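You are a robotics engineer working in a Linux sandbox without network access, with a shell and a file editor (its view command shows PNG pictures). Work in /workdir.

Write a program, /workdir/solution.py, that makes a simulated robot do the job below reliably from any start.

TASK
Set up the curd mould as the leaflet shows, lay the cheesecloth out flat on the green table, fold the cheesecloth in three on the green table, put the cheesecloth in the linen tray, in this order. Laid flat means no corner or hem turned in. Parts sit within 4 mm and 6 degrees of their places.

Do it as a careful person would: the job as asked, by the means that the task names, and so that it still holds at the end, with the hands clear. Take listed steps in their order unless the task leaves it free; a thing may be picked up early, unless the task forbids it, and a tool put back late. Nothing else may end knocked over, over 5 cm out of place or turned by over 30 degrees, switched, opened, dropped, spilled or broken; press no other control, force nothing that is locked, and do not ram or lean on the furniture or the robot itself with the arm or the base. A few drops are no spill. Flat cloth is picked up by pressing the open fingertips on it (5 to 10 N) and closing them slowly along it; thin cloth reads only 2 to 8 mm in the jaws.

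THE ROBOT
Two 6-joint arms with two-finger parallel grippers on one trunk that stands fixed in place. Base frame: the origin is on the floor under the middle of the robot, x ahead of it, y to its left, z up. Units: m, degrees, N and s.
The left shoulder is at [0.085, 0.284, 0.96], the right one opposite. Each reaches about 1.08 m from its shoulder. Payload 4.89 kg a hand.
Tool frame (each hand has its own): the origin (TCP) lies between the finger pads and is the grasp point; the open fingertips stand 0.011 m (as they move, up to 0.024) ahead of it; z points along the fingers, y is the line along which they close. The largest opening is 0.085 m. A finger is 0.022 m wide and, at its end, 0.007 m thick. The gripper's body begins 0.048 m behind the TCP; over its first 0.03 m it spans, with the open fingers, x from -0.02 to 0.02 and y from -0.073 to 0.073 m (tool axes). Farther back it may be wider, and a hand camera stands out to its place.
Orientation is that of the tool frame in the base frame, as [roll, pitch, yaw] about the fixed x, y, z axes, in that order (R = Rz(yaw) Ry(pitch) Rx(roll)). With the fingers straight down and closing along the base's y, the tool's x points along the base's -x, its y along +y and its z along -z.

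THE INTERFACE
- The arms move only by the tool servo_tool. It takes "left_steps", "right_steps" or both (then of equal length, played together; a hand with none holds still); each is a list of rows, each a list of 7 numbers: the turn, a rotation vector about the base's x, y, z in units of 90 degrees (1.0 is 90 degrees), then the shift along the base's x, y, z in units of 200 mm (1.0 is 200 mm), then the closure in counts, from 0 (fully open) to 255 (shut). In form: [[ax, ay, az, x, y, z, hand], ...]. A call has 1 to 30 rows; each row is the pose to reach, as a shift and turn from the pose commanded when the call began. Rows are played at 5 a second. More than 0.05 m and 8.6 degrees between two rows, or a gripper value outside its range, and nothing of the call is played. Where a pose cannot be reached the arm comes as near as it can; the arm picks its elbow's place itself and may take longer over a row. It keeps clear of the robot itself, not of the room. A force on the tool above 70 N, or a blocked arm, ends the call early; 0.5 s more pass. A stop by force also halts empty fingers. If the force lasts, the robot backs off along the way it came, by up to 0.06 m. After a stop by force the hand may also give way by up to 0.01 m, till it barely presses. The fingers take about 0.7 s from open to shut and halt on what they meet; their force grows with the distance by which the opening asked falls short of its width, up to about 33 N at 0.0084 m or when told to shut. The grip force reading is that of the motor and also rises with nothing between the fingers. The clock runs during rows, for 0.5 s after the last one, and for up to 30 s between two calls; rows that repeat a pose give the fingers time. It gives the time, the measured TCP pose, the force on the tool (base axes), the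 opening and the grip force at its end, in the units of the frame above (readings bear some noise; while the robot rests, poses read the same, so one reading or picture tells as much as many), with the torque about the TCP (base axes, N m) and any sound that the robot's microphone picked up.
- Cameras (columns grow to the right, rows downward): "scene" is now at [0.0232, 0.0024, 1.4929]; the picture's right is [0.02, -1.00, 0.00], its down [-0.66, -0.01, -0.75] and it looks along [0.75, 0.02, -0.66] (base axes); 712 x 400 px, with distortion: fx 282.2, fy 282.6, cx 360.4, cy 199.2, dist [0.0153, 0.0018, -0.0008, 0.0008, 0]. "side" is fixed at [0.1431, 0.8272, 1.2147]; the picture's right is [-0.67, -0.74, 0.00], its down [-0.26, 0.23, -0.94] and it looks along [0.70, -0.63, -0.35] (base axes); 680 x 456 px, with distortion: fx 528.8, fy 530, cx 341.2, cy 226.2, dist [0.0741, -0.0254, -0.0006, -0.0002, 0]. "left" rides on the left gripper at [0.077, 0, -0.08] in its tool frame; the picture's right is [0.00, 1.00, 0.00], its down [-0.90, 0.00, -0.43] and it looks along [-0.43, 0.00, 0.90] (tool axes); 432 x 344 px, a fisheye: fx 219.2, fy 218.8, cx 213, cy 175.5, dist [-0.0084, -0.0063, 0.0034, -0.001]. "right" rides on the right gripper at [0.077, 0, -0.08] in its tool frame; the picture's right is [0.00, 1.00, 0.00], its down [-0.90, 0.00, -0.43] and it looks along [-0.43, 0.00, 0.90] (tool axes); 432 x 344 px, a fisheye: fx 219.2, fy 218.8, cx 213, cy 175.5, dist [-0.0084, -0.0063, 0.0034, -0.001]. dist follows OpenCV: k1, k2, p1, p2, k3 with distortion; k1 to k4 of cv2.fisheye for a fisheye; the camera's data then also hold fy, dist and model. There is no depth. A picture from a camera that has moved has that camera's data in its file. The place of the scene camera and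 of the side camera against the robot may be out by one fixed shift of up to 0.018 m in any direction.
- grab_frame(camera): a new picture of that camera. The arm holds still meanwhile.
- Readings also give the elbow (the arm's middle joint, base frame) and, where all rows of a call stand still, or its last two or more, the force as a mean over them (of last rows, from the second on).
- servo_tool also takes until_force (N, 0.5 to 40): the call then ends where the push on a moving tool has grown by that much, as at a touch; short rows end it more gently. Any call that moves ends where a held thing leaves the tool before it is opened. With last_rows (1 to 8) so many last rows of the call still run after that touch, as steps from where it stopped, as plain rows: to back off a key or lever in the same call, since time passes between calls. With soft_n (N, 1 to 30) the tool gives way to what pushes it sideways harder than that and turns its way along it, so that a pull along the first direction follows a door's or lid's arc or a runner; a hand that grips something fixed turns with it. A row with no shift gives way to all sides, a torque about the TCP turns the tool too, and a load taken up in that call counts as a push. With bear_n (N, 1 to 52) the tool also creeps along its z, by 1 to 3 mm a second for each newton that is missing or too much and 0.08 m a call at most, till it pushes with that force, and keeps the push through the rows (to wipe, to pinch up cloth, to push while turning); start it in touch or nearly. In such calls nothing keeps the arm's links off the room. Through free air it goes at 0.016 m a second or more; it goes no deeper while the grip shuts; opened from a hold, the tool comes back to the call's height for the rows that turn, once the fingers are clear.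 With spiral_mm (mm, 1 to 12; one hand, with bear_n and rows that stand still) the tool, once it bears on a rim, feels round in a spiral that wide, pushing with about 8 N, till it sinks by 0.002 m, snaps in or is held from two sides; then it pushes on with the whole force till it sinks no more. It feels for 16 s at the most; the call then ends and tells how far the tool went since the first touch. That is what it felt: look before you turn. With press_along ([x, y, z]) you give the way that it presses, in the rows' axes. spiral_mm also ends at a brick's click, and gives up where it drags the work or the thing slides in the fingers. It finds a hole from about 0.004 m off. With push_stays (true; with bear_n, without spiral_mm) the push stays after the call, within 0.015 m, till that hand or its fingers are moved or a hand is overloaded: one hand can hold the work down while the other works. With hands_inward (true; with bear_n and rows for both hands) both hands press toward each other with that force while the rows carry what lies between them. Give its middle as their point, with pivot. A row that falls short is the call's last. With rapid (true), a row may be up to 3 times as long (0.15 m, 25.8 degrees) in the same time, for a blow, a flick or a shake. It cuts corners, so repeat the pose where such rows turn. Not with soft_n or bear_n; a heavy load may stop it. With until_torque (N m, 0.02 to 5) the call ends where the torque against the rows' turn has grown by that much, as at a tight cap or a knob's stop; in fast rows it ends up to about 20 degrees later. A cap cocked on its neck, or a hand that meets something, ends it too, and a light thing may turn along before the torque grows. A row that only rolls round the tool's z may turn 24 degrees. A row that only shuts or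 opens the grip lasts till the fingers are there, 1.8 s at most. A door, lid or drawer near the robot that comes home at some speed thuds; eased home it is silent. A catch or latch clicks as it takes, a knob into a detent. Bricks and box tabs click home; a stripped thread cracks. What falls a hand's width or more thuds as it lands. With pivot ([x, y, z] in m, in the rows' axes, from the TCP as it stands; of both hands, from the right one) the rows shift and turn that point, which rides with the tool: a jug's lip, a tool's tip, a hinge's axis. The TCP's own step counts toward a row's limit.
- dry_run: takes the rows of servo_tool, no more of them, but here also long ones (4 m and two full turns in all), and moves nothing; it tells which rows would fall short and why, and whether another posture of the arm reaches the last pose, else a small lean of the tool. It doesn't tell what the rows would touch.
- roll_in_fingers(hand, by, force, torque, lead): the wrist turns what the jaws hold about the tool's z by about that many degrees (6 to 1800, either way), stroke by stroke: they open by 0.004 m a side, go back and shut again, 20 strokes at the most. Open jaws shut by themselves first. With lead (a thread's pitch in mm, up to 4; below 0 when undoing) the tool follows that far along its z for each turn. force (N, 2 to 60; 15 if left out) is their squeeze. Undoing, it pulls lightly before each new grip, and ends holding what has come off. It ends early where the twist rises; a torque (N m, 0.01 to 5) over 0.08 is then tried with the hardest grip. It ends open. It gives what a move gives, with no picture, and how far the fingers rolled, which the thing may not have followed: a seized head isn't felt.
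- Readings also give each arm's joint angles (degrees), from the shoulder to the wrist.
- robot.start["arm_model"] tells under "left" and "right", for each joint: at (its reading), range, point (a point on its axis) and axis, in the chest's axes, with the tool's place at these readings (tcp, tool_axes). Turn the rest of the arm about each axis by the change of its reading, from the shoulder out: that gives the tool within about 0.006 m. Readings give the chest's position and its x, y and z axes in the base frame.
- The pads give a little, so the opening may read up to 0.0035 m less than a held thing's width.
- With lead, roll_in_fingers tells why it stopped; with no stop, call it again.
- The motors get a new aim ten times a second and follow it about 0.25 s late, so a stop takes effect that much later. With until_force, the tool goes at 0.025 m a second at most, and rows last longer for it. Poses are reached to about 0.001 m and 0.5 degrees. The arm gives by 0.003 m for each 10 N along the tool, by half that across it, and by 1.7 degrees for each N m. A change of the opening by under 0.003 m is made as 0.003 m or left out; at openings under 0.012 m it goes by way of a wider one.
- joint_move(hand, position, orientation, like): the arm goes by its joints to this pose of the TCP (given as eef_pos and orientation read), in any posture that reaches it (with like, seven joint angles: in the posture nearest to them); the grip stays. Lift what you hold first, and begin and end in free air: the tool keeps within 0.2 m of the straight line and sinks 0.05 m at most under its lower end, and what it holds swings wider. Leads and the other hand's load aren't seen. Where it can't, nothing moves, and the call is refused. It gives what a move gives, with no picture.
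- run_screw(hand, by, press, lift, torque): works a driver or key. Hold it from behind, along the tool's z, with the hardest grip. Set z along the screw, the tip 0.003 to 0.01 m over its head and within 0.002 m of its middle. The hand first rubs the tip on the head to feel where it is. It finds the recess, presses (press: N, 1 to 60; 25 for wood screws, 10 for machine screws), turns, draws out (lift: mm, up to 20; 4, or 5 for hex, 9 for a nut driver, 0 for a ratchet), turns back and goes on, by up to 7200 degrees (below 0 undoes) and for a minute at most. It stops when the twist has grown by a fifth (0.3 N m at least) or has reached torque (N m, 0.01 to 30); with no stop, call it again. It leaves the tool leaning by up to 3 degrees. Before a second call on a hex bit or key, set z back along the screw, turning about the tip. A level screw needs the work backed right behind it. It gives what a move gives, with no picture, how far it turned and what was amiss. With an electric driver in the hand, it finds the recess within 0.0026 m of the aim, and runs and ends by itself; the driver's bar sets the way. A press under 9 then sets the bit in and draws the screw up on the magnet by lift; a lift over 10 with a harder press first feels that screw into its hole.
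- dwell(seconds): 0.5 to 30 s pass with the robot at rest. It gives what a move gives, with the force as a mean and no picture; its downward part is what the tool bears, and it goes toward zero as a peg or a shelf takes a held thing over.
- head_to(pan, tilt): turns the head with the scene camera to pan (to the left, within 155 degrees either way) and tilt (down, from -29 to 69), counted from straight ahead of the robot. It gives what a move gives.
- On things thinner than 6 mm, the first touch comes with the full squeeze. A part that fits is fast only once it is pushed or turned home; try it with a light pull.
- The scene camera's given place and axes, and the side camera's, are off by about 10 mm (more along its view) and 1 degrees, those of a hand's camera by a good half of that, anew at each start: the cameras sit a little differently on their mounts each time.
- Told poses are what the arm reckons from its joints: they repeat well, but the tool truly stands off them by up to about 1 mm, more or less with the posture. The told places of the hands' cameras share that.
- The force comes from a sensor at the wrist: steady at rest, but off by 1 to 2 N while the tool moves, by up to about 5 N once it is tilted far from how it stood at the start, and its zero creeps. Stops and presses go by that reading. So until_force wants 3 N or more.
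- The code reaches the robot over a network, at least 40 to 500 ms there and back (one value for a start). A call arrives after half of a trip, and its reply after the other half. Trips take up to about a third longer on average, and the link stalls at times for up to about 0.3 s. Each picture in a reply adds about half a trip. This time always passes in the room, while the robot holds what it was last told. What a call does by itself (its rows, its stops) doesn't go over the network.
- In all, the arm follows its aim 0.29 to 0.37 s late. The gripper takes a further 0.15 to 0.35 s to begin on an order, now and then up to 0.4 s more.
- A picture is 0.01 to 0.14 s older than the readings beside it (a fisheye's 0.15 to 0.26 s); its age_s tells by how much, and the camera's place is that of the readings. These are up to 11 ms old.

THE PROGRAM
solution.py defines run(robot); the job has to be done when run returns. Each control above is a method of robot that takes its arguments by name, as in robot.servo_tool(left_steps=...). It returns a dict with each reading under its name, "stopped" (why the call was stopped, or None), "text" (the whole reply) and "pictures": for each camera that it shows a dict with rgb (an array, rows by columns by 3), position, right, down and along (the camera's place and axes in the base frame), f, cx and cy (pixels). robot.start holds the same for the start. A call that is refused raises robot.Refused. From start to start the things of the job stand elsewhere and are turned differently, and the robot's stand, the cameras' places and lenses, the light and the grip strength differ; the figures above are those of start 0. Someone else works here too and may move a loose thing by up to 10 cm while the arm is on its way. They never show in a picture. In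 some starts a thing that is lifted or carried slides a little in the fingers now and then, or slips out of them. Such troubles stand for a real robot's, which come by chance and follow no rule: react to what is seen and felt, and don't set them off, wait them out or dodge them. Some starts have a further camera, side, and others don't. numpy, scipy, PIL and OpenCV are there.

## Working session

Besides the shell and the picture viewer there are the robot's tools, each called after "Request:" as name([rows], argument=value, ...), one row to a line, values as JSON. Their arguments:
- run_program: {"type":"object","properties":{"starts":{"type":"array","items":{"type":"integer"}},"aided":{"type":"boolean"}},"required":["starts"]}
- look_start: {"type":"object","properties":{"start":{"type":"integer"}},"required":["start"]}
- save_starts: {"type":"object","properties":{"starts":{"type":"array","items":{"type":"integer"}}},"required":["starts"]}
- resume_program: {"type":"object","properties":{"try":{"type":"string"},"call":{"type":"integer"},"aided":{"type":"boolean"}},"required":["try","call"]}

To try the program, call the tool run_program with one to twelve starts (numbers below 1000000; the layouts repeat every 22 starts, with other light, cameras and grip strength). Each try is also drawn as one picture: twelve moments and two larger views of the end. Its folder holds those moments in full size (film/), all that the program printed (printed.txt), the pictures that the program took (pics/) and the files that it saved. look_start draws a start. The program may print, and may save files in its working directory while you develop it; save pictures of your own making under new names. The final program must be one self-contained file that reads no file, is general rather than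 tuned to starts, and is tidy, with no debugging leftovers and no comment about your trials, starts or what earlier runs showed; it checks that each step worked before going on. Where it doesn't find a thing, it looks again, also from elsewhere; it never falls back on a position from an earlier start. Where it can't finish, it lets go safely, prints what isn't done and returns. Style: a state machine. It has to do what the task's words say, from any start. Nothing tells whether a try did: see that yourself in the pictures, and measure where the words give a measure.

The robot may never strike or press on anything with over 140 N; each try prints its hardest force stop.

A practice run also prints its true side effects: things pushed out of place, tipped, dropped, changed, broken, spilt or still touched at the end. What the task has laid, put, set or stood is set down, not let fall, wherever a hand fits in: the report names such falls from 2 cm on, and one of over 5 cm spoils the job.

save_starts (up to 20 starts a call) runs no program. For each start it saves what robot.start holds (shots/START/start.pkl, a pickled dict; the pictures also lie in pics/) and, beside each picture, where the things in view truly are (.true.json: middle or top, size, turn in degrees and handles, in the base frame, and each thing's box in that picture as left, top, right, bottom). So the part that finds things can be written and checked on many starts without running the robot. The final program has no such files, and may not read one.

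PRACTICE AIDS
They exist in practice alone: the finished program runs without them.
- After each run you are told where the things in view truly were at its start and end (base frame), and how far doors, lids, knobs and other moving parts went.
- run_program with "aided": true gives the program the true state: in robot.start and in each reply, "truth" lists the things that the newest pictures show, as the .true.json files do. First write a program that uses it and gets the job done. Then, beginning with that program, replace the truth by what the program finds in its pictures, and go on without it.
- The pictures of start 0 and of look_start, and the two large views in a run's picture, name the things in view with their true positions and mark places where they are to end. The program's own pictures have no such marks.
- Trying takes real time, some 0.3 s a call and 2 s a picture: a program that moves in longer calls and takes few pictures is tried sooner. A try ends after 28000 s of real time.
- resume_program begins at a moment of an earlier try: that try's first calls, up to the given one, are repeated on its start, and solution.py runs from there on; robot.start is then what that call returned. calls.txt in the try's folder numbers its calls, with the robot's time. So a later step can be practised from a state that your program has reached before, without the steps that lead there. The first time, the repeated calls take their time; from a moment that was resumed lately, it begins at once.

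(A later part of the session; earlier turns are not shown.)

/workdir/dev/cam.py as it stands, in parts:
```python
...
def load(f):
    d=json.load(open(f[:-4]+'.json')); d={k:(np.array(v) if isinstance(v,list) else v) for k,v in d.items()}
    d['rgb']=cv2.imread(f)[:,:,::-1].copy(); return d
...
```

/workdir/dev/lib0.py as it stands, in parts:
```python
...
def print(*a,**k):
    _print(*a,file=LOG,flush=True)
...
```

View /workdir/v/a.png

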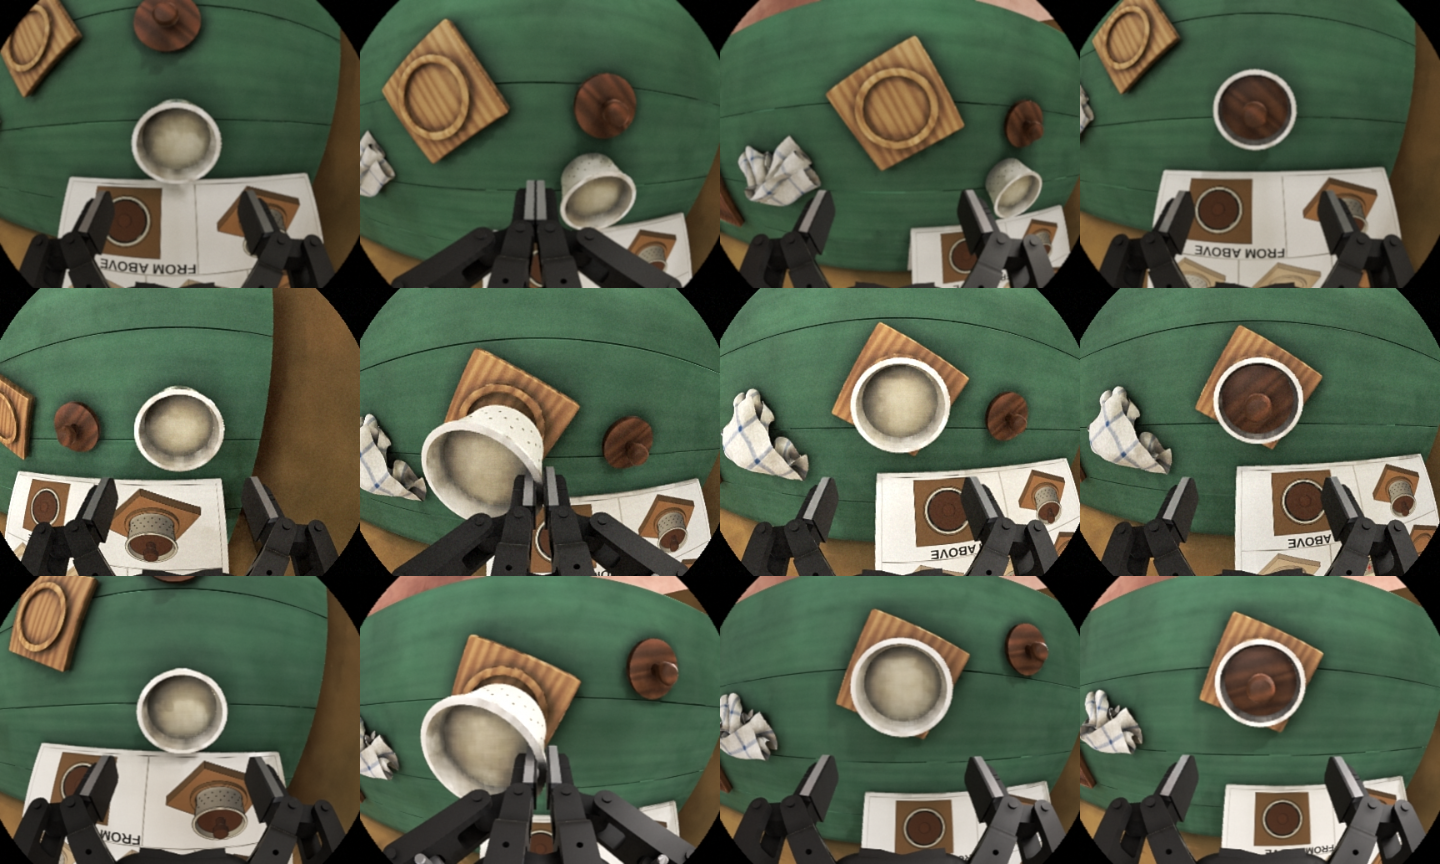

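```bash
cd /workdir; ls; ls dev dev/src; wc -l dev/src/* dev/lib0.py; cat dev/src/a0_head.py dev/src/b1_camera.py
```

```text
dev
pics
runs
shots
solution.py
start0
v
dev:
cam.py
e10.py
e11.py
e12.py
e13.py
e14.py
e15.py
e16.py
e2.py
e3.py
e4.py
e5.py
e6.py
e7.py
e8.py
e9.py
last.py
lib0.py
sheet.py
src
strip.py
t_cal.py

dev/src:
a0_head.py
b1_camera.py
   14 dev/src/a0_head.py
  117 dev/src/b1_camera.py
  120 dev/lib0.py
  251 total
import itertools

import cv2
import numpy as np
from scipy import ndimage
from scipy.optimize import least_squares
from scipy.spatial.transform import Rotation as Rot


def unit(vector):
    vector = np.asarray(vector, float)
    return vector / (np.linalg.norm(vector, axis=-1, keepdims=True) + 1e-12)


# ---------------------------------------------------------------- cameras

MOUNT = np.array([0.077, 0.0, -0.08])      # a hand camera's nominal place in the tool frame


class View:
    """One picture of a hand camera (a fisheye), with the mount's error taken out."""

    def __init__(self, picture, mount_error=np.zeros(6)):
        self.picture = picture
        self.rgb = np.asarray(picture['rgb'])
        self.focal = np.array([picture['f'], picture['fy']])
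        self.middle = np.array([picture['cx'], picture['cy']])
        self.dist = np.array(picture['dist'], float)
        told = Rot.from_matrix(np.array([picture[k] for k in ('right', 'down', 'along')]).T)
        self.place = np.array(picture['position']) + told.apply(mount_error[3:])
        self.axes = (told * Rot.from_rotvec(mount_error[:3])).as_matrix()

    def project(self, points):
        """Base-frame points to pixels."""
        q = (np.asarray(points, float) - self.place) @ self.axes
        r = np.hypot(q[..., 0], q[..., 1]) + 1e-12
        angle = np.arctan2(r, q[..., 2])
        bent = angle * np.polyval([*self.dist[::-1], 1.0], angle ** 2)
        return self.middle + self.focal * q[..., :2] * (bent / r)[..., None]

    def rays(self, pixels):
        """Pixels to unit directions in the base frame."""
        q = (np.asarray(pixels, float) - self.middle) / self.focal
        bent = np.hypot(q[..., 0], q[..., 1]) + 1e-12
        angle = bent
        for _ in range(6):
            angle = bent / np.polyval([*self.dist[::-1], 1.0], angle ** 2)
        local = np.concatenate([q * (np.sin(angle) / bent)[..., None], np.cos(angle)[..., None]], -1)
        return local @ self.axes.T

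    def on_level(self, pixels, z):
        """Where these pixels' rays meet the level z."""
        rays = self.rays(pixels)
        return self.place + rays * ((z - self.place[2]) / rays[..., 2])[..., None]

    def clear(self, pixels):
        """Which pixels show the room, and not the rim of the lens or the hand's own open fingers."""
        u, v = np.moveaxis((pixels - self.middle) / self.focal, -1, 0)
        rows, columns = self.rgb.shape[:2]
        inside = (pixels > 2).all(-1) & (pixels < [columns - 3, rows - 3]).all(-1) & (np.hypot(u, v) < 0.98)
        return inside & ((v < 0.06) | ((np.abs(u) < 0.24) & (v < 0.42)))

    def sample(self, points):
        """The colours at base-frame points (an array of rows by columns by 3), and which are in view."""
        pixels = self.project(points).astype(np.float32)
        colours = cv2.remap(self.rgb.astype(np.float32), pixels, None, cv2.INTER_CUBIC)
        return np.maximum(colours, 1.0), self.clear(pixels)


class Chart:
    """A level grid seen from above: rows run along x, columns along y."""

    def __init__(self, x0, x1, y0, y1, z, step):
        self.origin, self.z, self.step = np.array([x0, y0]), z, step
        x, y = np.meshgrid(np.arange(x0, x1, step), np.arange(y0, y1, step), indexing='ij')
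        self.points = np.dstack([x, y, np.full_like(x, z)])
        self.xy = self.points[..., :2]

    def place(self, pixels):
        """(column, row) to (x, y)."""
        return self.origin + np.asarray(pixels, float)[..., ::-1] * self.step

    def read(self, layer, xy):
        """A layer's values at places (x, y)."""
        at = np.moveaxis((np.asarray(xy, float) - self.origin) / self.step, -1, 0)
        return ndimage.map_coordinates(np.asarray(layer, np.float32), at, order=1, mode='nearest')


def texture(view, chart):
    """The chart's grey levels with the local contrast evened out, and where they are in view."""
    colours, seen = view.sample(chart.points)
    grey = np.log(colours[..., 0] + 0.3 * colours[..., 1] + 10)
    detail = cv2.GaussianBlur(grey, (0, 0), 1.0) - cv2.GaussianBlur(grey, (0, 0), 8)
    return np.clip(128 + 250 * detail, 0, 255).astype(np.uint8), ndimage.binary_erosion(seen, iterations=8)


def matches(first, second, chart):
    """Pixels of two views that show the same points."""
    (one, seen_one), (two, seen_two) = texture(first, chart), texture(second, chart)
    spots = cv2.goodFeaturesToTrack(one, 300, 0.02, 6, mask=(seen_one & seen_two).astype(np.uint8), blockSize=7)
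    if spots is None:
        return np.zeros((0, 2)), np.zeros((0, 2))
    flow = dict(winSize=(15, 15), maxLevel=2)
    there, found, unlike = cv2.calcOpticalFlowPyrLK(one, two, spots, None, **flow)
    back = cv2.calcOpticalFlowPyrLK(two, one, there, None, **flow)[0]
    good = (found[:, 0] > 0) & (np.linalg.norm(back - spots, axis=2)[:, 0] < 0.3) & (unlike[:, 0] < 22)
    return [view.project(np.c_[chart.place(at[good, 0]), np.full(good.sum(), chart.z)])
            for view, at in ((first, spots), (second, there))]


def fit_mount(pictures, chart):
    """How the camera truly sits on its mount: the turn and shift that make matching rays meet."""
    error = np.zeros(6)
    pairs = list(itertools.combinations(range(len(pictures)), 2))
    for _ in range(2):
        views = [View(p, error) for p in pictures]
        found = [matches(views[i], views[j], chart) for i, j in pairs]

        def gaps(guess):
            views = [View(p, guess) for p in pictures]
            out = []
            for (i, j), (here, there) in zip(pairs, found):
                a, b = views[i].rays(here), views[j].rays(there)
                base = unit(views[j].place - views[i].place)
                spread = np.hypot(np.linalg.norm(np.cross(base, a), axis=1), np.linalg.norm(np.cross(base, b), axis=1))
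                out.append(np.cross(a, b) @ base / spread / 0.0012)
            return np.concatenate(out + [guess[:3] / 0.012, guess[3:] / 0.005])

        for scale in (6.0, 2.0, 1.0):
            error = least_squares(gaps, error, loss='cauchy', f_scale=scale, x_scale=0.01).x
    return error, int((np.abs(gaps(error)) < 1.5).sum())
```

```bash
cd /workdir; cat dev/lib0.py; cat dev/cam.py; cat dev/t_cal.py
```

```text
import numpy as np, time, os, json, pickle
import cv2
from scipy.spatial.transform import Rotation as Rot, Slerp

HANDS=('left','right')
def rot(rpy): return Rot.from_euler('xyz', rpy, degrees=True)
def down(yaw=0, tilt=0, azim=0):
    a=np.radians(azim)
    return Rot.from_rotvec(np.radians(tilt)*np.array([np.sin(a),-np.cos(a),0]))*Rot.from_euler('z', yaw, degrees=True)*rot([180,0,180])
def counts(w): return float(np.clip((0.085-w)/0.085*228,0,255)) if w>0 else 255.0
T0=time.time()
LOG=open('log.txt','w')
_print=print
def print(*a,**k):
    _print(*a,file=LOG,flush=True)
BASE={'left':np.array([0.06,0.42,0.96]),'right':np.array([0.06,-0.42,0.96])}
def stretch(h,p,R):
    z=R.as_matrix()[:,2]; w=np.array(p)-0.242*z-BASE[h]
    r=np.hypot(w[0],w[1]); a=np.arctan2(w[1],w[0])+(1 if h=='left' else -1)*np.arcsin(0.134/r)
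    n=np.array([-np.sin(a),np.cos(a),0]); u=np.cross(z,n); u/=np.linalg.norm(u)
    w=w-n*(w@n)-0.1*u
    return np.linalg.norm(w)
def leaned(h,p,yaw):
    best=None
    for t in range(0,32,2):
        for sg in (1,-1):
            R=down(yaw)*Rot.from_euler('y',sg*t,degrees=True)
            d=stretch(h,p,R)
            if d<0.803: return R
            if best is None or d<best[0]: best=(d,R)
    return best[1]
def outward(h,p,yaw=0):
    d=np.array(p)-BASE[h]; az=np.degrees(np.arctan2(d[1],d[0]))
    for t in range(0,52,2):
        R=down(yaw,t,az)
        if stretch(h,p,R)<0.80: break
    return R
def tip_z(R,w=0.03):
    m=R.as_matrix()
    return 0.023*(-m[2,2])+0.011*abs(m[2,0])
OTHER={'left':'right','right':'left'}
SG={'left':1,'right':-1}
def pinch(b,spec,w=0.035,z=0.74,force=7,rows=2):
    """spec: hand -> (xy, yaw)"""
    up={};lo={}
    for h,(xy,yaw) in spec.items():
        R=leaned(h,[xy[0],xy[1],0.80],yaw); ax=R.as_matrix()[:,2]
        p=np.array([xy[0],xy[1],z])-ax*0.023; p[2]=z+tip_z(R)
        up[h]=(p+[0,0,0.04],R,counts(w)); lo[h]=(p+[0,0,0.003],)
    b.go(up,{**lo,'v':0.02})
    b.go({**{h:() for h in spec},'n':3},{**{h:(None,None,255.) for h in spec},'n':rows},bear_n=force,press_along=[0,0,-1])
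def truth(b,name):
    return [t for t in b.last['truth'] if t['name']==name][0]
class Rig:
    def __init__(s, robot):
        s.r=robot; s.last=robot.start; s.n=0
        s.g={h:(0.0 if s.last[h+'_width']>0.08 else 255.0 if s.last[h+'_width']<0.009 else counts(s.last[h+'_width'])) for h in HANDS}
    def pos(s,h): return np.array(s.last[h+'_eef_pos'])
    def ori(s,h): return rot(s.last[h+'_orientation'])
    def log(s,tag,hs):
        print('#%d %s t=%.1f real=%.0f'%(s.n,tag,s.last['time_s'],time.time()-T0),*['%s %s F%s w%.4f gf%.0f'%(h,s.last[h+'_eef_pos'],s.last[h+'_wrist_force'],s.last[h+'_width'],s.last[h+'_grip_force']) for h in hs],s.last['stopped'] or '',flush=True)
    def play(s, paths, **kw):
        n=max(len(p) for p in paths.values())
        for k in range(0,n,30):
            a={}
            for h,p in paths.items():
                p=p+[p[-1]]*(n-len(p)); p0=s.pos(h); R0=s.ori(h)
                a[h+'_steps']=[[*map(float,(R*R0.inv()).as_rotvec()/(np.pi/2)),*map(float,(q-p0)/0.2),float(g)] for q,R,g in p[k:k+30]]
                s.g[h]=a[h+'_steps'][-1][-1]
            s.last=s.r.servo_tool(**a,**kw); s.n+=1
            s.log('play',paths)
            if s.last['stopped']: break
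        return s.last
    def go(s, *legs, v=0.045, **kw):
        # each leg: {hand:(p,R,g)}, optional 'v','n'
        hs=[h for h in HANDS if any(h in l for l in legs)]
        cur={h:(s.pos(h),s.ori(h),s.g[h]) for h in hs}; paths={h:[] for h in hs}
        for l in legs:
            tg={}
            for h in hs:
                t=list(l.get(h,()))+[None]*3
                tg[h]=tuple(cur[h][i] if t[i] is None else (np.array(t[0],float) if i==0 else t[i]) for i in range(3))
            n=l.get('n',1)
            for h in hs:
                n=max(n,int(np.ceil(np.linalg.norm(tg[h][0]-cur[h][0])/l.get('v',v))),int(np.ceil(np.degrees((tg[h][1]*cur[h][1].inv()).magnitude())/l.get('w',8.0))))
            for h in hs:
                (p0,R0,g0),(p1,R1,g1)=cur[h],tg[h]; rv=(R1*R0.inv()).as_rotvec()
                for i in range(1,n+1):
                    paths[h].append((p0+(p1-p0)*i/n,Rot.from_rotvec(rv*i/n)*R0,g0+(g1-g0)*i/n))
            cur=tg
        return s.play(paths,**kw)
    def move(s,h,p=None,R=None,g=None,v=0.045,n=1,**kw):
        return s.go({h:(p,R,g),'n':n,'v':v},**kw)
    def pic(s,c):
        o=s.r.grab_frame(camera=c); s.n+=1
        t=s.cloth(o)
        print('#%d pic'%s.n,c,sorted(os.listdir('pics'))[-1] if os.path.isdir('pics') else '', t and (t['own_corners'],t['lies_open'],t['top_z']),flush=True)
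        return o
    def cloth(s,o=None):
        o=o or s.last
        t=[t for t in o.get('truth',[]) if 'cloth' in t['name']]
        return t[0] if t else None
def cyaw(d,ref=0):
    y=np.degrees(np.arctan2(d[1],d[0]))-90
    return (y-ref+90)%180-90+ref
def pinch2(b,spec,w=0.03,z=0.74,force=7,rows=6):
    up={};lo={}
    for h,(xy,yaw) in spec.items():
        R=leaned(h,[xy[0],xy[1],0.80],yaw); ax=R.as_matrix()[:,2]
        p=np.array([xy[0],xy[1],z])-ax*0.023; p[2]=z+tip_z(R)
        up[h]=(p+[0,0,0.04],R,counts(w)); lo[h]=(p+[0,0,0.003],)
    b.go(up,{**lo,'v':0.02})
    b.go({**{h:() for h in spec},'n':3},bear_n=force,press_along=[0,0,-1])
    b.go({**{h:(None,None,255.) for h in spec},'n':rows},bear_n=force,press_along=[0,0,-1])
def dry(b,tg):
    a={}
    for h,(p,R) in tg.items():
        a[h+'_steps']=[[*map(float,(R*b.ori(h).inv()).as_rotvec()/(np.pi/2)),*map(float,(np.array(p)-b.pos(h))/0.2),b.g[h]]]
    try: return b.r.dry_run(**a)['text']
    except b.r.Refused as e: return 'REFUSED '+str(e)
import json,cv2,numpy as np
def load(f):
    d=json.load(open(f[:-4]+'.json')); d={k:(np.array(v) if isinstance(v,list) else v) for k,v in d.items()}
    d['rgb']=cv2.imread(f)[:,:,::-1].copy(); return d
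def project(c,P):
    q=(np.asarray(P,float)-c['position'])@np.array([c['right'],c['down'],c['along']]).T
    k=c['dist']
    if c['model']=='fisheye':
        r=np.hypot(q[...,0],q[...,1])+1e-12; t=np.arctan2(r,q[...,2]); t2=t*t
        s=t*(1+t2*(k[0]+t2*(k[1]+t2*(k[2]+t2*k[3]))))/r; x,y=q[...,0]*s,q[...,1]*s
    else:
        a,b=q[...,0]/q[...,2],q[...,1]/q[...,2]; r2=a*a+b*b; s=1+r2*(k[0]+r2*(k[1]+r2*k[4]))
        x=a*s+2*k[2]*a*b+k[3]*(r2+2*a*a); y=b*s+k[2]*(r2+2*b*b)+2*k[3]*a*b
    return np.stack([c['cx']+c['f']*x,c['cy']+c['fy']*y],-1)
def ortho(c,x0,x1,y0,y1,z=0.741,res=0.001):
    X,Y=np.meshgrid(np.arange(x1,x0,-res),np.arange(y1,y0,-res),indexing='ij')
    uv=project(c,np.stack([X,Y,np.full_like(X,z)],-1)).astype(np.float32)
    return cv2.remap(c['rgb'],uv[...,0],uv[...,1],cv2.INTER_CUBIC)
import sys,glob,time; sys.path.insert(0,'dev')
from cam import load
exec(open('dev/src/a0_head.py').read()+open('dev/src/b1_camera.py').read())
np.set_printoptions(precision=2,suppress=True)
import pickle
out={}
for s in (0,2,3,8,9,12):
    fs=[f for f in sorted(glob.glob(f'runs/008_start{s}/pics/*.png')) if '/000_' not in f][1:9]
    for h,ff in (('left',fs[0::2]),('right',fs[1::2])):
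        P=[load(f) for f in ff]; y=P[0]['position'][1]
        ch=Chart(0.5,1.1,y-0.35,y+0.35,0.755,0.0015); t=time.time()
        e,n=fit_mount(P,ch); out[s,h]=e
        print(s,h,n,np.degrees(e[:3]),e[3:]*1000,'%.1fs'%(time.time()-t))
        for k in range(4):
            e2,n=fit_mount(P[:k]+P[k+1:],ch); print('     -',k,n,np.degrees(e2[:3]),e2[3:]*1000) if s in(3,8) else 0
pickle.dump(out,open('v/cal.pkl','wb'))
```

```bash
cd /workdir; cat dev/e7.py; cat dev/sheet.py dev/last.py dev/strip.py; ls runs; ls runs/008_start3/pics | head -40; python -c "
import json
d=json.load(open('shots/3/pics/000_scene.true.json'))
for t in d['things']: print(t)
"
```

```text
def run(robot):
    b=Rig(robot)
    def T(n):
        for o in [b.last]+seen[::-1]:
            for t in o.get('truth',[]):
                if t['name']==n: return t
    seen=[robot.start]
    def pic(c):
        o=b.pic(c); seen.append(o); print([(t['name'],t.get('centre'),t.get('tilt'),t.get('foot_top_z')) for t in o['truth'] if t['name'] in('white curd mould','wooden follower','draining board')])
    ty=T('cheese tray')['top'][1]+0.35
    b.go({'left':([0.6,0.45,1.1],down()),'right':([0.6,-0.45,1.1],down())}); pic('scene')
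    for dx,dy,z,yaw,tilt in [(0.74,0.0,0.97,0,0),(0.70,-0.03,0.93,70,0),(0.70,0.03,0.93,-70,0),(0.72,0,0.90,0,20)]:
        b.go({'left':([dx,ty+0.33+dy,z],down(yaw,tilt)),'right':([dx,ty-0.15+dy,z],down(yaw,tilt))}); pic('left'); pic('right')
    b.go({'left':([0.7,ty+0.33,0.97],down()),'right':([0.6,-0.45,1.1],down())})
    m=np.array(T('white curd mould')['centre']); b.move('left',[m[0],m[1],0.89],down()); pic('left')
    m=np.array(T('white curd mould')['centre']); side=np.array([0,0.043,0])
    b.go({'left':(np.r_[m[:2],0.85]+side,None,counts(0.028))},{'left':(np.r_[m[:2],0.805]+side,),'v':0.015})
    pic('left')
    b.go({'left':(None,None,255.)}); pic('left')
    b.move('left',np.r_[m[:2],0.87]+side,v=0.02); pic('left'); pic('side')
    d=np.array(T('draining board')['centre'])
    b.move('left',np.r_[d[:2],0.87]+side); pic('left')
    d=np.array(T('draining board')['centre']); m=np.array(T('white curd mould')['centre']); off=b.pos('left')-m; off[2]=0
    b.move('left',np.r_[d[:2],0.84]+off)
    b.move('left',np.r_[d[:2],0.81]+off,v=0.004,until_force=4); pic('left')
    b.go({'left':(None,None,counts(0.028))},{'left':(b.pos('left')+[0,0,0.06],)})
    b.move('left',np.r_[d[:2]+[0.03,0],0.90],down(),0); pic('left')
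    f=np.array(T('wooden follower')['centre']); b.move('left',[f[0],f[1],0.88]); pic('left')
    f=np.array(T('wooden follower')['centre'])
    b.go({'left':(np.r_[f[:2],0.83],None,counts(0.05))},{'left':(np.r_[f[:2],0.782],),'v':0.015})
    b.go({'left':(None,None,255.)}); pic('left')
    b.move('left',np.r_[f[:2],0.89],v=0.03); pic('left'); pic('side')
    m=np.array(T('white curd mould')['centre'])
    b.move('left',np.r_[m[:2],0.89]); pic('left')
    b.move('left',np.r_[m[:2],0.868])
    b.move('left',np.r_[m[:2],0.82],v=0.004,until_force=4); pic('left')
    b.go({'left':(None,None,counts(0.045))},{'left':(b.pos('left')+[0,0,0.06],)})
    b.move('left',np.r_[m[:2]+[0.03,0],0.92],down(),0); pic('left'); pic('side')
"""sheet.py RUN out.png cols [filter...] : contact sheet of a batch's pictures (one row per start)"""
import sys,glob,cv2,numpy as np,re
def tile(f,W=240,H=200):
    im=cv2.imread(f)
    if 'scene' in f: im=im[100:300,240:480]
    elif 'side' in f: im=im[:,60:620]
    else: im=im[:300,36:396]
    im=cv2.resize(im,(W,H),interpolation=cv2.INTER_AREA)
    cv2.putText(im,f.split('start')[1].split('/')[0]+':'+f.split('/')[-1][:-4],(2,12),0,0.42,(0,255,255),1)
    return im
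if __name__=='__main__':
    run=sys.argv[1]; idx=eval(sys.argv[2]); per=int(sys.argv[3]) if len(sys.argv)>3 else 1
    ds=sorted(glob.glob(f'runs/{run}_start*'),key=lambda d:int(d.split('start')[1]))
    if len(sys.argv)>4: ds=[d for d in ds if d.split('start')[1] in sys.argv[4].split(',')]
    rows=[]
    for d in ds:
        fs=[f for f in sorted(glob.glob(d+'/pics/*.png')) if '/000_' not in f]
        rows.append(np.hstack([tile(fs[i]) if -len(fs)<=i<len(fs) else np.zeros((200,240,3),np.uint8) for i in idx]))
    while len(rows)%per: rows.append(rows[0]*0)
    cv2.imwrite('v/a.png',np.vstack([np.hstack(rows[i:i+per]) for i in range(0,len(rows),per)]))
"""last.py N run1 run2 ... : last N pictures of each run dir, one row each"""
import sys,glob,cv2,numpy as np
n=int(sys.argv[1]); rows=[]; W=1440//n; H=W*4//5
for r in sys.argv[2:]:
  for d in sorted(glob.glob('runs/'+r+'*')):
    T=[]
    for f in sorted(glob.glob(d+'/pics/*.png'))[-n:]:
        im=cv2.imread(f)
        if 'scene' in f: im=im[110:290,245:470]
        elif 'side' in f: im=im[110:370,250:575]
        im=cv2.resize(im,(W,H),interpolation=cv2.INTER_AREA)
        cv2.putText(im,d[5:]+' '+f.split('/')[-1][:-4],(2,12),0,0.42,(0,255,255),1); T.append(im)
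    rows.append(np.hstack(T))
cv2.imwrite('v/a.png',np.vstack(rows))
"""strip.py RUNDIR [first last] : all pictures of one try"""
import sys,glob,cv2,numpy as np
d=glob.glob('runs/'+sys.argv[1])[0]
fs=[f for f in sorted(glob.glob(d+'/pics/*.png')) if '/000_' not in f]
if len(sys.argv)>2: fs=eval('fs['+sys.argv[2]+']')
T=[]
for f in fs:
    im=cv2.imread(f)
    if 'scene' in f: im=im[70:310,210:510]
    elif 'side' in f: im=im[:,55:625]
    im=cv2.resize(im,(360,288),interpolation=cv2.INTER_AREA)
    cv2.putText(im,f.split('/')[-1][:-4],(2,12),0,0.42,(0,255,255),1); T.append(im)
while len(T)%4: T.append(T[0]*0)
cv2.imwrite('v/a.png',np.vstack([np.hstack(T[i:i+4]) for i in range(0,len(T),4)]))
002_start0
003_start0
003_start1
003_start4
003_start5
004_start0
004_start1
004_start11
004_start14
004_start18
004_start2
004_start3
004_start4
004_start5
004_start6
004_start7
004_start9
005_start0
006_start0
007_start115
007_start27
007_start49
007_start5
007_start71
007_start93
008_start0
008_start12
008_start2
008_start3
008_start8
008_start9
009_start0
010_start0
011_start0
012_start0
013_start0
014_start0
015_start0
016_start0
017_start0
018_start0
019_start0
020_start0
000_left.json
000_left.png
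000_right.json
000_right.png
000_scene.json
000_scene.png
000_side.json
000_side.png
002_scene.json
002_scene.png
004_left.json
004_left.png
005_right.json
005_right.png
007_left.json
007_left.png
008_right.json
008_right.png
011_left.json
011_left.png
012_right.json
012_right.png
014_left.json
014_left.png
015_right.json
015_right.png
019_left.json
019_left.png
021_left.json
021_left.png
024_left.json
024_left.png
026_left.json
026_left.png
027_side.json
027_side.png
029_left.json
029_left.png
033_left.json
033_left.png
{'name': 'draining board', 'centre': [0.822, 0.184, 0.753], 'size': [0.132, 0.132, 0.026], 'yaw': 149.0, 'tilt': 0, 'foot_top_z': [0.74, 0.766], 'box': [274, 180, 321, 214]}
{'name': 'white curd mould', 'centre': [0.838, 0.501, 0.769], 'size': [0.094, 0.094, 0.058], 'yaw': 128.0, 'tilt': 0, 'foot_top_z': [0.74, 0.798], 'box': [198, 179, 228, 205]}
{'name': 'wooden follower', 'centre': [0.851, 0.351, 0.762], 'size': [0.077, 0.077, 0.045], 'yaw': 136.0, 'tilt': 0, 'foot_top_z': [0.74, 0.785], 'box': [246, 185, 266, 201]}
{'name': 'cheesecloth', 'centre': [0.88, -0.06, 0.767], 'corners': [[0.918, 0.032, 0.744], [0.806, -0.096, 0.748], [0.89, -0.128, 0.766], [0.97, 0.016, 0.751]], 'top_z': 0.816, 'own_corners': [[0.822, -0.033, 0.746], [0.853, -0.125, 0.741], [0.807, -0.036, 0.767], [0.928, 0.02, 0.741]], 'lies_open': 0.18, 'box': [336, 169, 376, 199]}
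{'name': 'green table', 'top': [0.875, -0.05, 0.74], 'size': [1.34, 0.59], 'yaw': -90.0}
{'name': 'cheese tray', 'top': [0.825, -0.4, 0.746], 'size': [0.194, 0.384], 'yaw': -90.0}
{'name': 'leaflet', 'centre': [1.043, 0.362, 0.873], 'size': [0.42, 0.193, 0.265], 'yaw': -89.0, 'tilt': 0, 'foot_top_z': [0.74, 1.005], 'box': [199, 103, 312, 181]}
```

```bash
cd /workdir; cat dev/e9.py dev/e14.py dev/e16.py; cat runs/008_start3/log.txt | cut -c1-220 | head -40
```

```text
def run(robot):
    b=Rig(robot); yc=-0.025
    s=(b.pos('left')[1]-b.pos('right')[1])/2-0.001
    def both(x,z,yaw,**k):
        return {**{h:([x,yc+SG[h]*s,z],outward(h,[x,yc+SG[h]*s,z],yaw*SG[h])) for h in HANDS},**k}
    b.go(both(0.54,1.1,90),both(0.54,0.90,90),both(0.60,0.80,90))
    b.pic('side')
    b.go(both(0.88,0.785,90,v=0.03),both(0.895,0.772,90,v=0.01))
    b.pic('scene');b.pic('side')
    b.go({h:(None,None,counts(0.03)) for h in HANDS},{h:(b.pos(h)+[0,0,0.06],) for h in HANDS})
    b.go({'right':([0.6,-0.4,1.05],down(),0),'left':([0.83,yc,0.98],down(),0)})
    b.pic('left');b.pic('scene');b.pic('side')
def run(robot):
    b=Rig(robot); L=0.316
    oc=np.array(b.cloth(b.pic('left'))['own_corners'])
    def pose(h,xy,z,yaw):
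        p=np.r_[xy,z]; R=leaned(h,p+[0,0,0.03],yaw); return (np.r_[xy-0.023*R.as_matrix()[:2,2],z],R)
    A={'left':oc[3,:2],'right':oc[0,:2]}; B={'left':oc[2,:2],'right':oc[1,:2]}
    P={};u={}
    for h in HANDS:
        u[h]=(B[h]-A[h])/np.linalg.norm(B[h]-A[h]); t=A[OTHER[h]]-A[h]; t/=np.linalg.norm(t)
        P[h]=A[h]+(B[h]-A[h])/3+0.02*t
    at=lambda z:{h:pose(h,P[h],z,0) for h in HANDS}
    b.go({'left':([0.62,0.15,0.95],down()),'right':([0.85,-0.15,0.95],down())},{h:(*v,counts(0.065)) for h,v in at(0.86).items()},at(0.80),{**at(0.762),'v':0.02})
    b.go({**{h:() for h in HANDS},'n':3},bear_n=7,press_along=[0,0,-1])
    b.go({**{h:(None,None,255.) for h in HANDS},'n':8},bear_n=7,press_along=[0,0,-1])
    b.pic('left');b.pic('right');b.pic('side')
    if min(b.last[h+'_width'] for h in HANDS)<0.0009: return
    legs=[]; D=0.15
    for a in np.linspace(0,np.pi,15)[1:]:
        s=(1-np.cos(a))/2
        legs.append({h:pose(h,P[h]+u[h]*D*s,0.768+0.065*np.sin(a)+0.012*s,0) for h in HANDS})
    b.go(*legs[:7]); b.pic('side'); b.go(*legs[7:]); b.pic('side')
    b.go({h:(None,None,counts(0.045)) for h in HANDS},{h:(b.pos(h)+[0,0,0.06],) for h in HANDS})
    b.pic('side')
    b.go({'right':([0.6,-0.4,1.05],down(),0),'left':([0.62,0.1,0.95],down(),0)},{'left':([0.80,-0.05,0.97],down(),0)})
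    b.pic('left');b.pic('side')
def run(robot):
    b=Rig(robot); L=0.316
    oc=np.array(b.cloth(b.pic('left'))['own_corners'])
    P={'left':np.array([0.645,-0.030-W['left']/2]),'right':np.array([0.865,-0.032-W['right']/2])}
    def at(z,dx=0,dy=0,t=0): return {h:(np.r_[P[h]+[dx,dy],z],down(0,t*(h=='left'),-60)) for h in HANDS}
    b.go({'left':([0.62,0.1,0.95],down()),'right':([0.85,-0.2,0.95],down())},{h:(*v,counts(W[h]-0.004)) for h,v in at(0.86).items()},at(0.80),{**at(0.765),'v':0.02})
    b.go({**{h:() for h in HANDS},'n':3},bear_n=7,press_along=[0,0,-1])
    b.pic('left');b.pic('right')
    b.go({**{h:(None,None,255.) for h in HANDS},'n':6},bear_n=7,press_along=[0,0,-1])
    b.pic('left');b.pic('right')
    b.go({**at(0.82,0,-0.02),'v':0.02},{**at(0.89,0,-0.05),'v':0.02}); b.pic('side'); b.pic('scene')
    dy=-0.33+0.055
    b.go({**at(0.89,0.05,dy,25),'v':0.03},{**at(0.84,0.05,dy,25),'v':0.02}); b.pic('side')
    b.go({**at(0.815,0.05,dy+0.04,25),'v':0.015},{**at(0.782,0.05,dy+0.075,25),'v':0.015}); b.pic('side')
    b.go({**{h:(b.pos(h)+[0,0.01,0],None,counts(0.045)) for h in HANDS},'n':3},{h:(b.pos(h)+[0,0.02,0.07],) for h in HANDS})
    b.go({'left':([0.6,0.2,1.0],down(),0),'right':([0.87,-0.3,0.97],down(),0)})
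    b.pic('right');b.pic('side')
#1 play t=2.1 real=5 left [0.5998, 0.4503, 1.1001] F[-0.5, -0.4, -0.8] w0.0853 gf0 right [0.5998, -0.4502, 1.1] F[0.3, 0.1, 0.4] w0.0853 gf0 
#2 pic scene 002_scene.png ([[0.822, -0.033, 0.746], [0.853, -0.125, 0.741], [0.807, -0.036, 0.767], [0.928, 0.02, 0.741]], 0.18, 0.816)
[('draining board', [0.822, 0.184, 0.753], 0, [0.74, 0.766]), ('white curd mould', [0.838, 0.501, 0.769], 0, [0.74, 0.798]), ('wooden follower', [0.851, 0.351, 0.762], 0, [0.74, 0.785])]
#3 play t=4.3 real=10 left [0.7403, 0.2798, 0.9697] F[-0.3, 0.5, -0.1] w0.0853 gf0 right [0.7401, -0.1995, 0.9695] F[0.0, -0.2, -0.1] w0.0853 gf0 
#4 pic left 004_left.png ([[0.822, -0.033, 0.746], [0.853, -0.125, 0.741], [0.807, -0.036, 0.767], [0.928, 0.02, 0.741]], 0.18, 0.816)
[('draining board', [0.822, 0.184, 0.753], 0, [0.74, 0.766]), ('white curd mould', [0.838, 0.501, 0.769], 0, [0.74, 0.798]), ('wooden follower', [0.851, 0.351, 0.762], 0, [0.74, 0.785])]
#5 pic right 005_right.png ([[0.822, -0.033, 0.746], [0.853, -0.125, 0.741], [0.807, -0.036, 0.767], [0.928, 0.02, 0.741]], 0.18, 0.816)
[('draining board', [0.822, 0.184, 0.753], 0, [0.74, 0.766]), ('white curd mould', [0.838, 0.501, 0.769], 0, [0.74, 0.798]), ('wooden follower', [0.851, 0.351, 0.762], 0, [0.74, 0.785])]
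#6 play t=6.9 real=17 left [0.7001, 0.2502, 0.9306] F[-0.4, 0.9, 0.1] w0.0853 gf0 right [0.7005, -0.2306, 0.9307] F[0.2, -0.1, 0.2] w0.0853 gf0 
#7 pic left 007_left.png ([[0.822, -0.033, 0.746], [0.853, -0.125, 0.741], [0.807, -0.036, 0.767], [0.928, 0.02, 0.741]], 0.18, 0.816)
[('draining board', [0.822, 0.184, 0.753], 0, [0.74, 0.766]), ('white curd mould', [0.838, 0.501, 0.769], 0, [0.74, 0.798]), ('wooden follower', [0.851, 0.351, 0.762], 0, [0.74, 0.785])]
#8 pic right 008_right.png ([[0.822, -0.033, 0.746], [0.853, -0.125, 0.741], [0.807, -0.036, 0.767], [0.928, 0.02, 0.741]], 0.18, 0.816)
[('draining board', [0.822, 0.184, 0.753], 0, [0.74, 0.766]), ('white curd mould', [0.838, 0.501, 0.769], 0, [0.74, 0.798]), ('wooden follower', [0.851, 0.351, 0.762], 0, [0.74, 0.785])]
#9 play t=11.3 real=28 left [0.6999, 0.3095, 0.9299] F[-0.5, -0.6, -0.4] w0.0853 gf0 right [0.6997, -0.1699, 0.93] F[0.4, -0.5, 0.3] w0.0853 gf0 
#10 pic left 011_left.png ([[0.822, -0.033, 0.746], [0.853, -0.125, 0.741], [0.807, -0.036, 0.767], [0.928, 0.02, 0.741]], 0.18, 0.816)
[('draining board', [0.822, 0.184, 0.753], 0, [0.74, 0.766]), ('white curd mould', [0.838, 0.501, 0.769], 0, [0.74, 0.798]), ('wooden follower', [0.851, 0.351, 0.762], 0, [0.74, 0.785])]
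#11 pic right 012_right.png ([[0.822, -0.033, 0.746], [0.853, -0.125, 0.741], [0.807, -0.036, 0.767], [0.928, 0.02, 0.741]], 0.18, 0.816)
[('draining board', [0.822, 0.184, 0.753], 0, [0.74, 0.766]), ('white curd mould', [0.838, 0.501, 0.769], 0, [0.74, 0.798]), ('wooden follower', [0.851, 0.351, 0.762], 0, [0.74, 0.785])]
#12 play t=14.1 real=34 left [0.7199, 0.2797, 0.8997] F[-1.0, 1.4, 0.4] w0.0853 gf0 right [0.7201, -0.1996, 0.9003] F[1.1, 1.3, 0.0] w0.0853 gf0 
#13 pic left 014_left.png ([[0.822, -0.033, 0.746], [0.853, -0.125, 0.741], [0.807, -0.036, 0.767], [0.928, 0.02, 0.741]], 0.18, 0.816)
[('draining board', [0.822, 0.184, 0.753], 0, [0.74, 0.766]), ('white curd mould', [0.838, 0.501, 0.769], 0, [0.74, 0.798]), ('wooden follower', [0.851, 0.351, 0.762], 0, [0.74, 0.785])]
#14 pic right 015_right.png ([[0.822, -0.033, 0.746], [0.853, -0.125, 0.741], [0.807, -0.036, 0.767], [0.928, 0.02, 0.741]], 0.18, 0.816)
[('draining board', [0.822, 0.184, 0.753], 0, [0.74, 0.766]), ('white curd mould', [0.838, 0.501, 0.769], 0, [0.74, 0.798]), ('wooden follower', [0.851, 0.351, 0.762], 0, [0.74, 0.785])]
#15 play t=16.7 real=39 left [0.7001, 0.2806, 0.9702] F[0.3, 0.5, -1.3] w0.0853 gf0 right [0.5997, -0.4503, 1.0994] F[0.1, 0.2, -0.4] w0.0853 gf0 
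#16 play t=18.9 real=43 left [0.838, 0.5008, 0.8902] F[0.2, 0.2, -0.1] w0.0853 gf0 
#17 pic left 019_left.png ([[0.822, -0.033, 0.746], [0.853, -0.125, 0.741], [0.807, -0.036, 0.767], [0.928, 0.02, 0.741]], 0.18, 0.816)
[('draining board', [0.822, 0.184, 0.753], 0, [0.74, 0.766]), ('white curd mould', [0.838, 0.501, 0.769], 0, [0.74, 0.798]), ('wooden follower', [0.851, 0.351, 0.762], 0, [0.74, 0.785])]
#18 play t=20.6 real=46 left [0.8381, 0.5443, 0.8047] F[-0.1, 0.1, -0.3] w0.0345 gf0 
#19 pic left 021_left.png ([[0.822, -0.033, 0.746], [0.853, -0.125, 0.741], [0.807, -0.036, 0.767], [0.928, 0.02, 0.741]], 0.18, 0.816)
[('draining board', [0.822, 0.184, 0.753], 0, [0.74, 0.766]), ('white curd mould', [0.838, 0.501, 0.769], 0, [0.74, 0.798]), ('wooden follower', [0.851, 0.351, 0.762], 0, [0.74, 0.785])]
#20 play t=22.1 real=49 left [0.8382, 0.5435, 0.8064] F[-0.7, -1.6, 3.4] w0.0067 gf43 
#21 pic left 024_left.png ([[0.822, -0.033, 0.746], [0.853, -0.125, 0.741], [0.807, -0.036, 0.767], [0.928, 0.02, 0.741]], 0.18, 0.816)
[('draining board', [0.822, 0.184, 0.753], 0, [0.74, 0.766]), ('white curd mould', [0.839, 0.501, 0.77], 1, [0.739, 0.801]), ('wooden follower', [0.851, 0.351, 0.762], 0, [0.74, 0.785])]
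#22 play t=23.7 real=54 left [0.8377, 0.5445, 0.8679] F[0.3, 0.3, -3.8] w0.0061 gf42 
#23 pic left 026_left.png ([[0.822, -0.033, 0.746], [0.853, -0.125, 0.741], [0.807, -0.036, 0.767], [0.928, 0.02, 0.741]], 0.18, 0.816)
[('draining board', [0.822, 0.184, 0.753], 0, [0.74, 0.766]), ('white curd mould', [0.839, 0.505, 0.827], 8, [0.789, 0.865]), ('wooden follower', [0.851, 0.351, 0.762], 0, [0.74, 0.785])]
#24 pic side 027_side.png ([[0.822, -0.033, 0.746], [0.853, -0.125, 0.741], [0.807, -0.036, 0.767], [0.928, 0.02, 0.741]], 0.18, 0.816)
[('draining board', [0.822, 0.184, 0.753], 0, [0.74, 0.766]), ('white curd mould', [0.839, 0.505, 0.827], 8, [0.789, 0.865]), ('wooden follower', [0.851, 0.351, 0.762], 0, [0.74, 0.785])]
#25 play t=26.1 real=63 left [0.8224, 0.227, 0.8695] F[0.5, 1.9, -1.2] w0.0061 gf42 
#26 pic left 029_left.png ([[0.822, -0.033, 0.746], [0.853, -0.125, 0.741], [0.807, -0.036, 0.767], [0.928, 0.02, 0.741]], 0.18, 0.816)
```

```bash
cd /workdir; python - <<'E'
import cv2,numpy as np,glob
rows=[]
for s in (3,8):
    fs=[f for f in sorted(glob.glob(f'runs/008_start{s}/pics/*.png')) if '/000_' not in f]
    rows.append(np.hstack([cv2.imread(f) for f in fs[1:9:2]]))
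fs=[f for f in sorted(glob.glob(f'runs/008_start3/pics/*.png')) if '/000_' not in f]
rows.append(np.hstack([cv2.imread(f) for f in fs[2:9:2]]))
L=[f for f in fs if 'left' in f]
rows.append(np.hstack([cv2.imread(f) for f in [L[4],L[8],L[10],L[-1]]]))
cv2.imwrite('v/a.png',np.vstack(rows))
E
```

```text
(no output)
```

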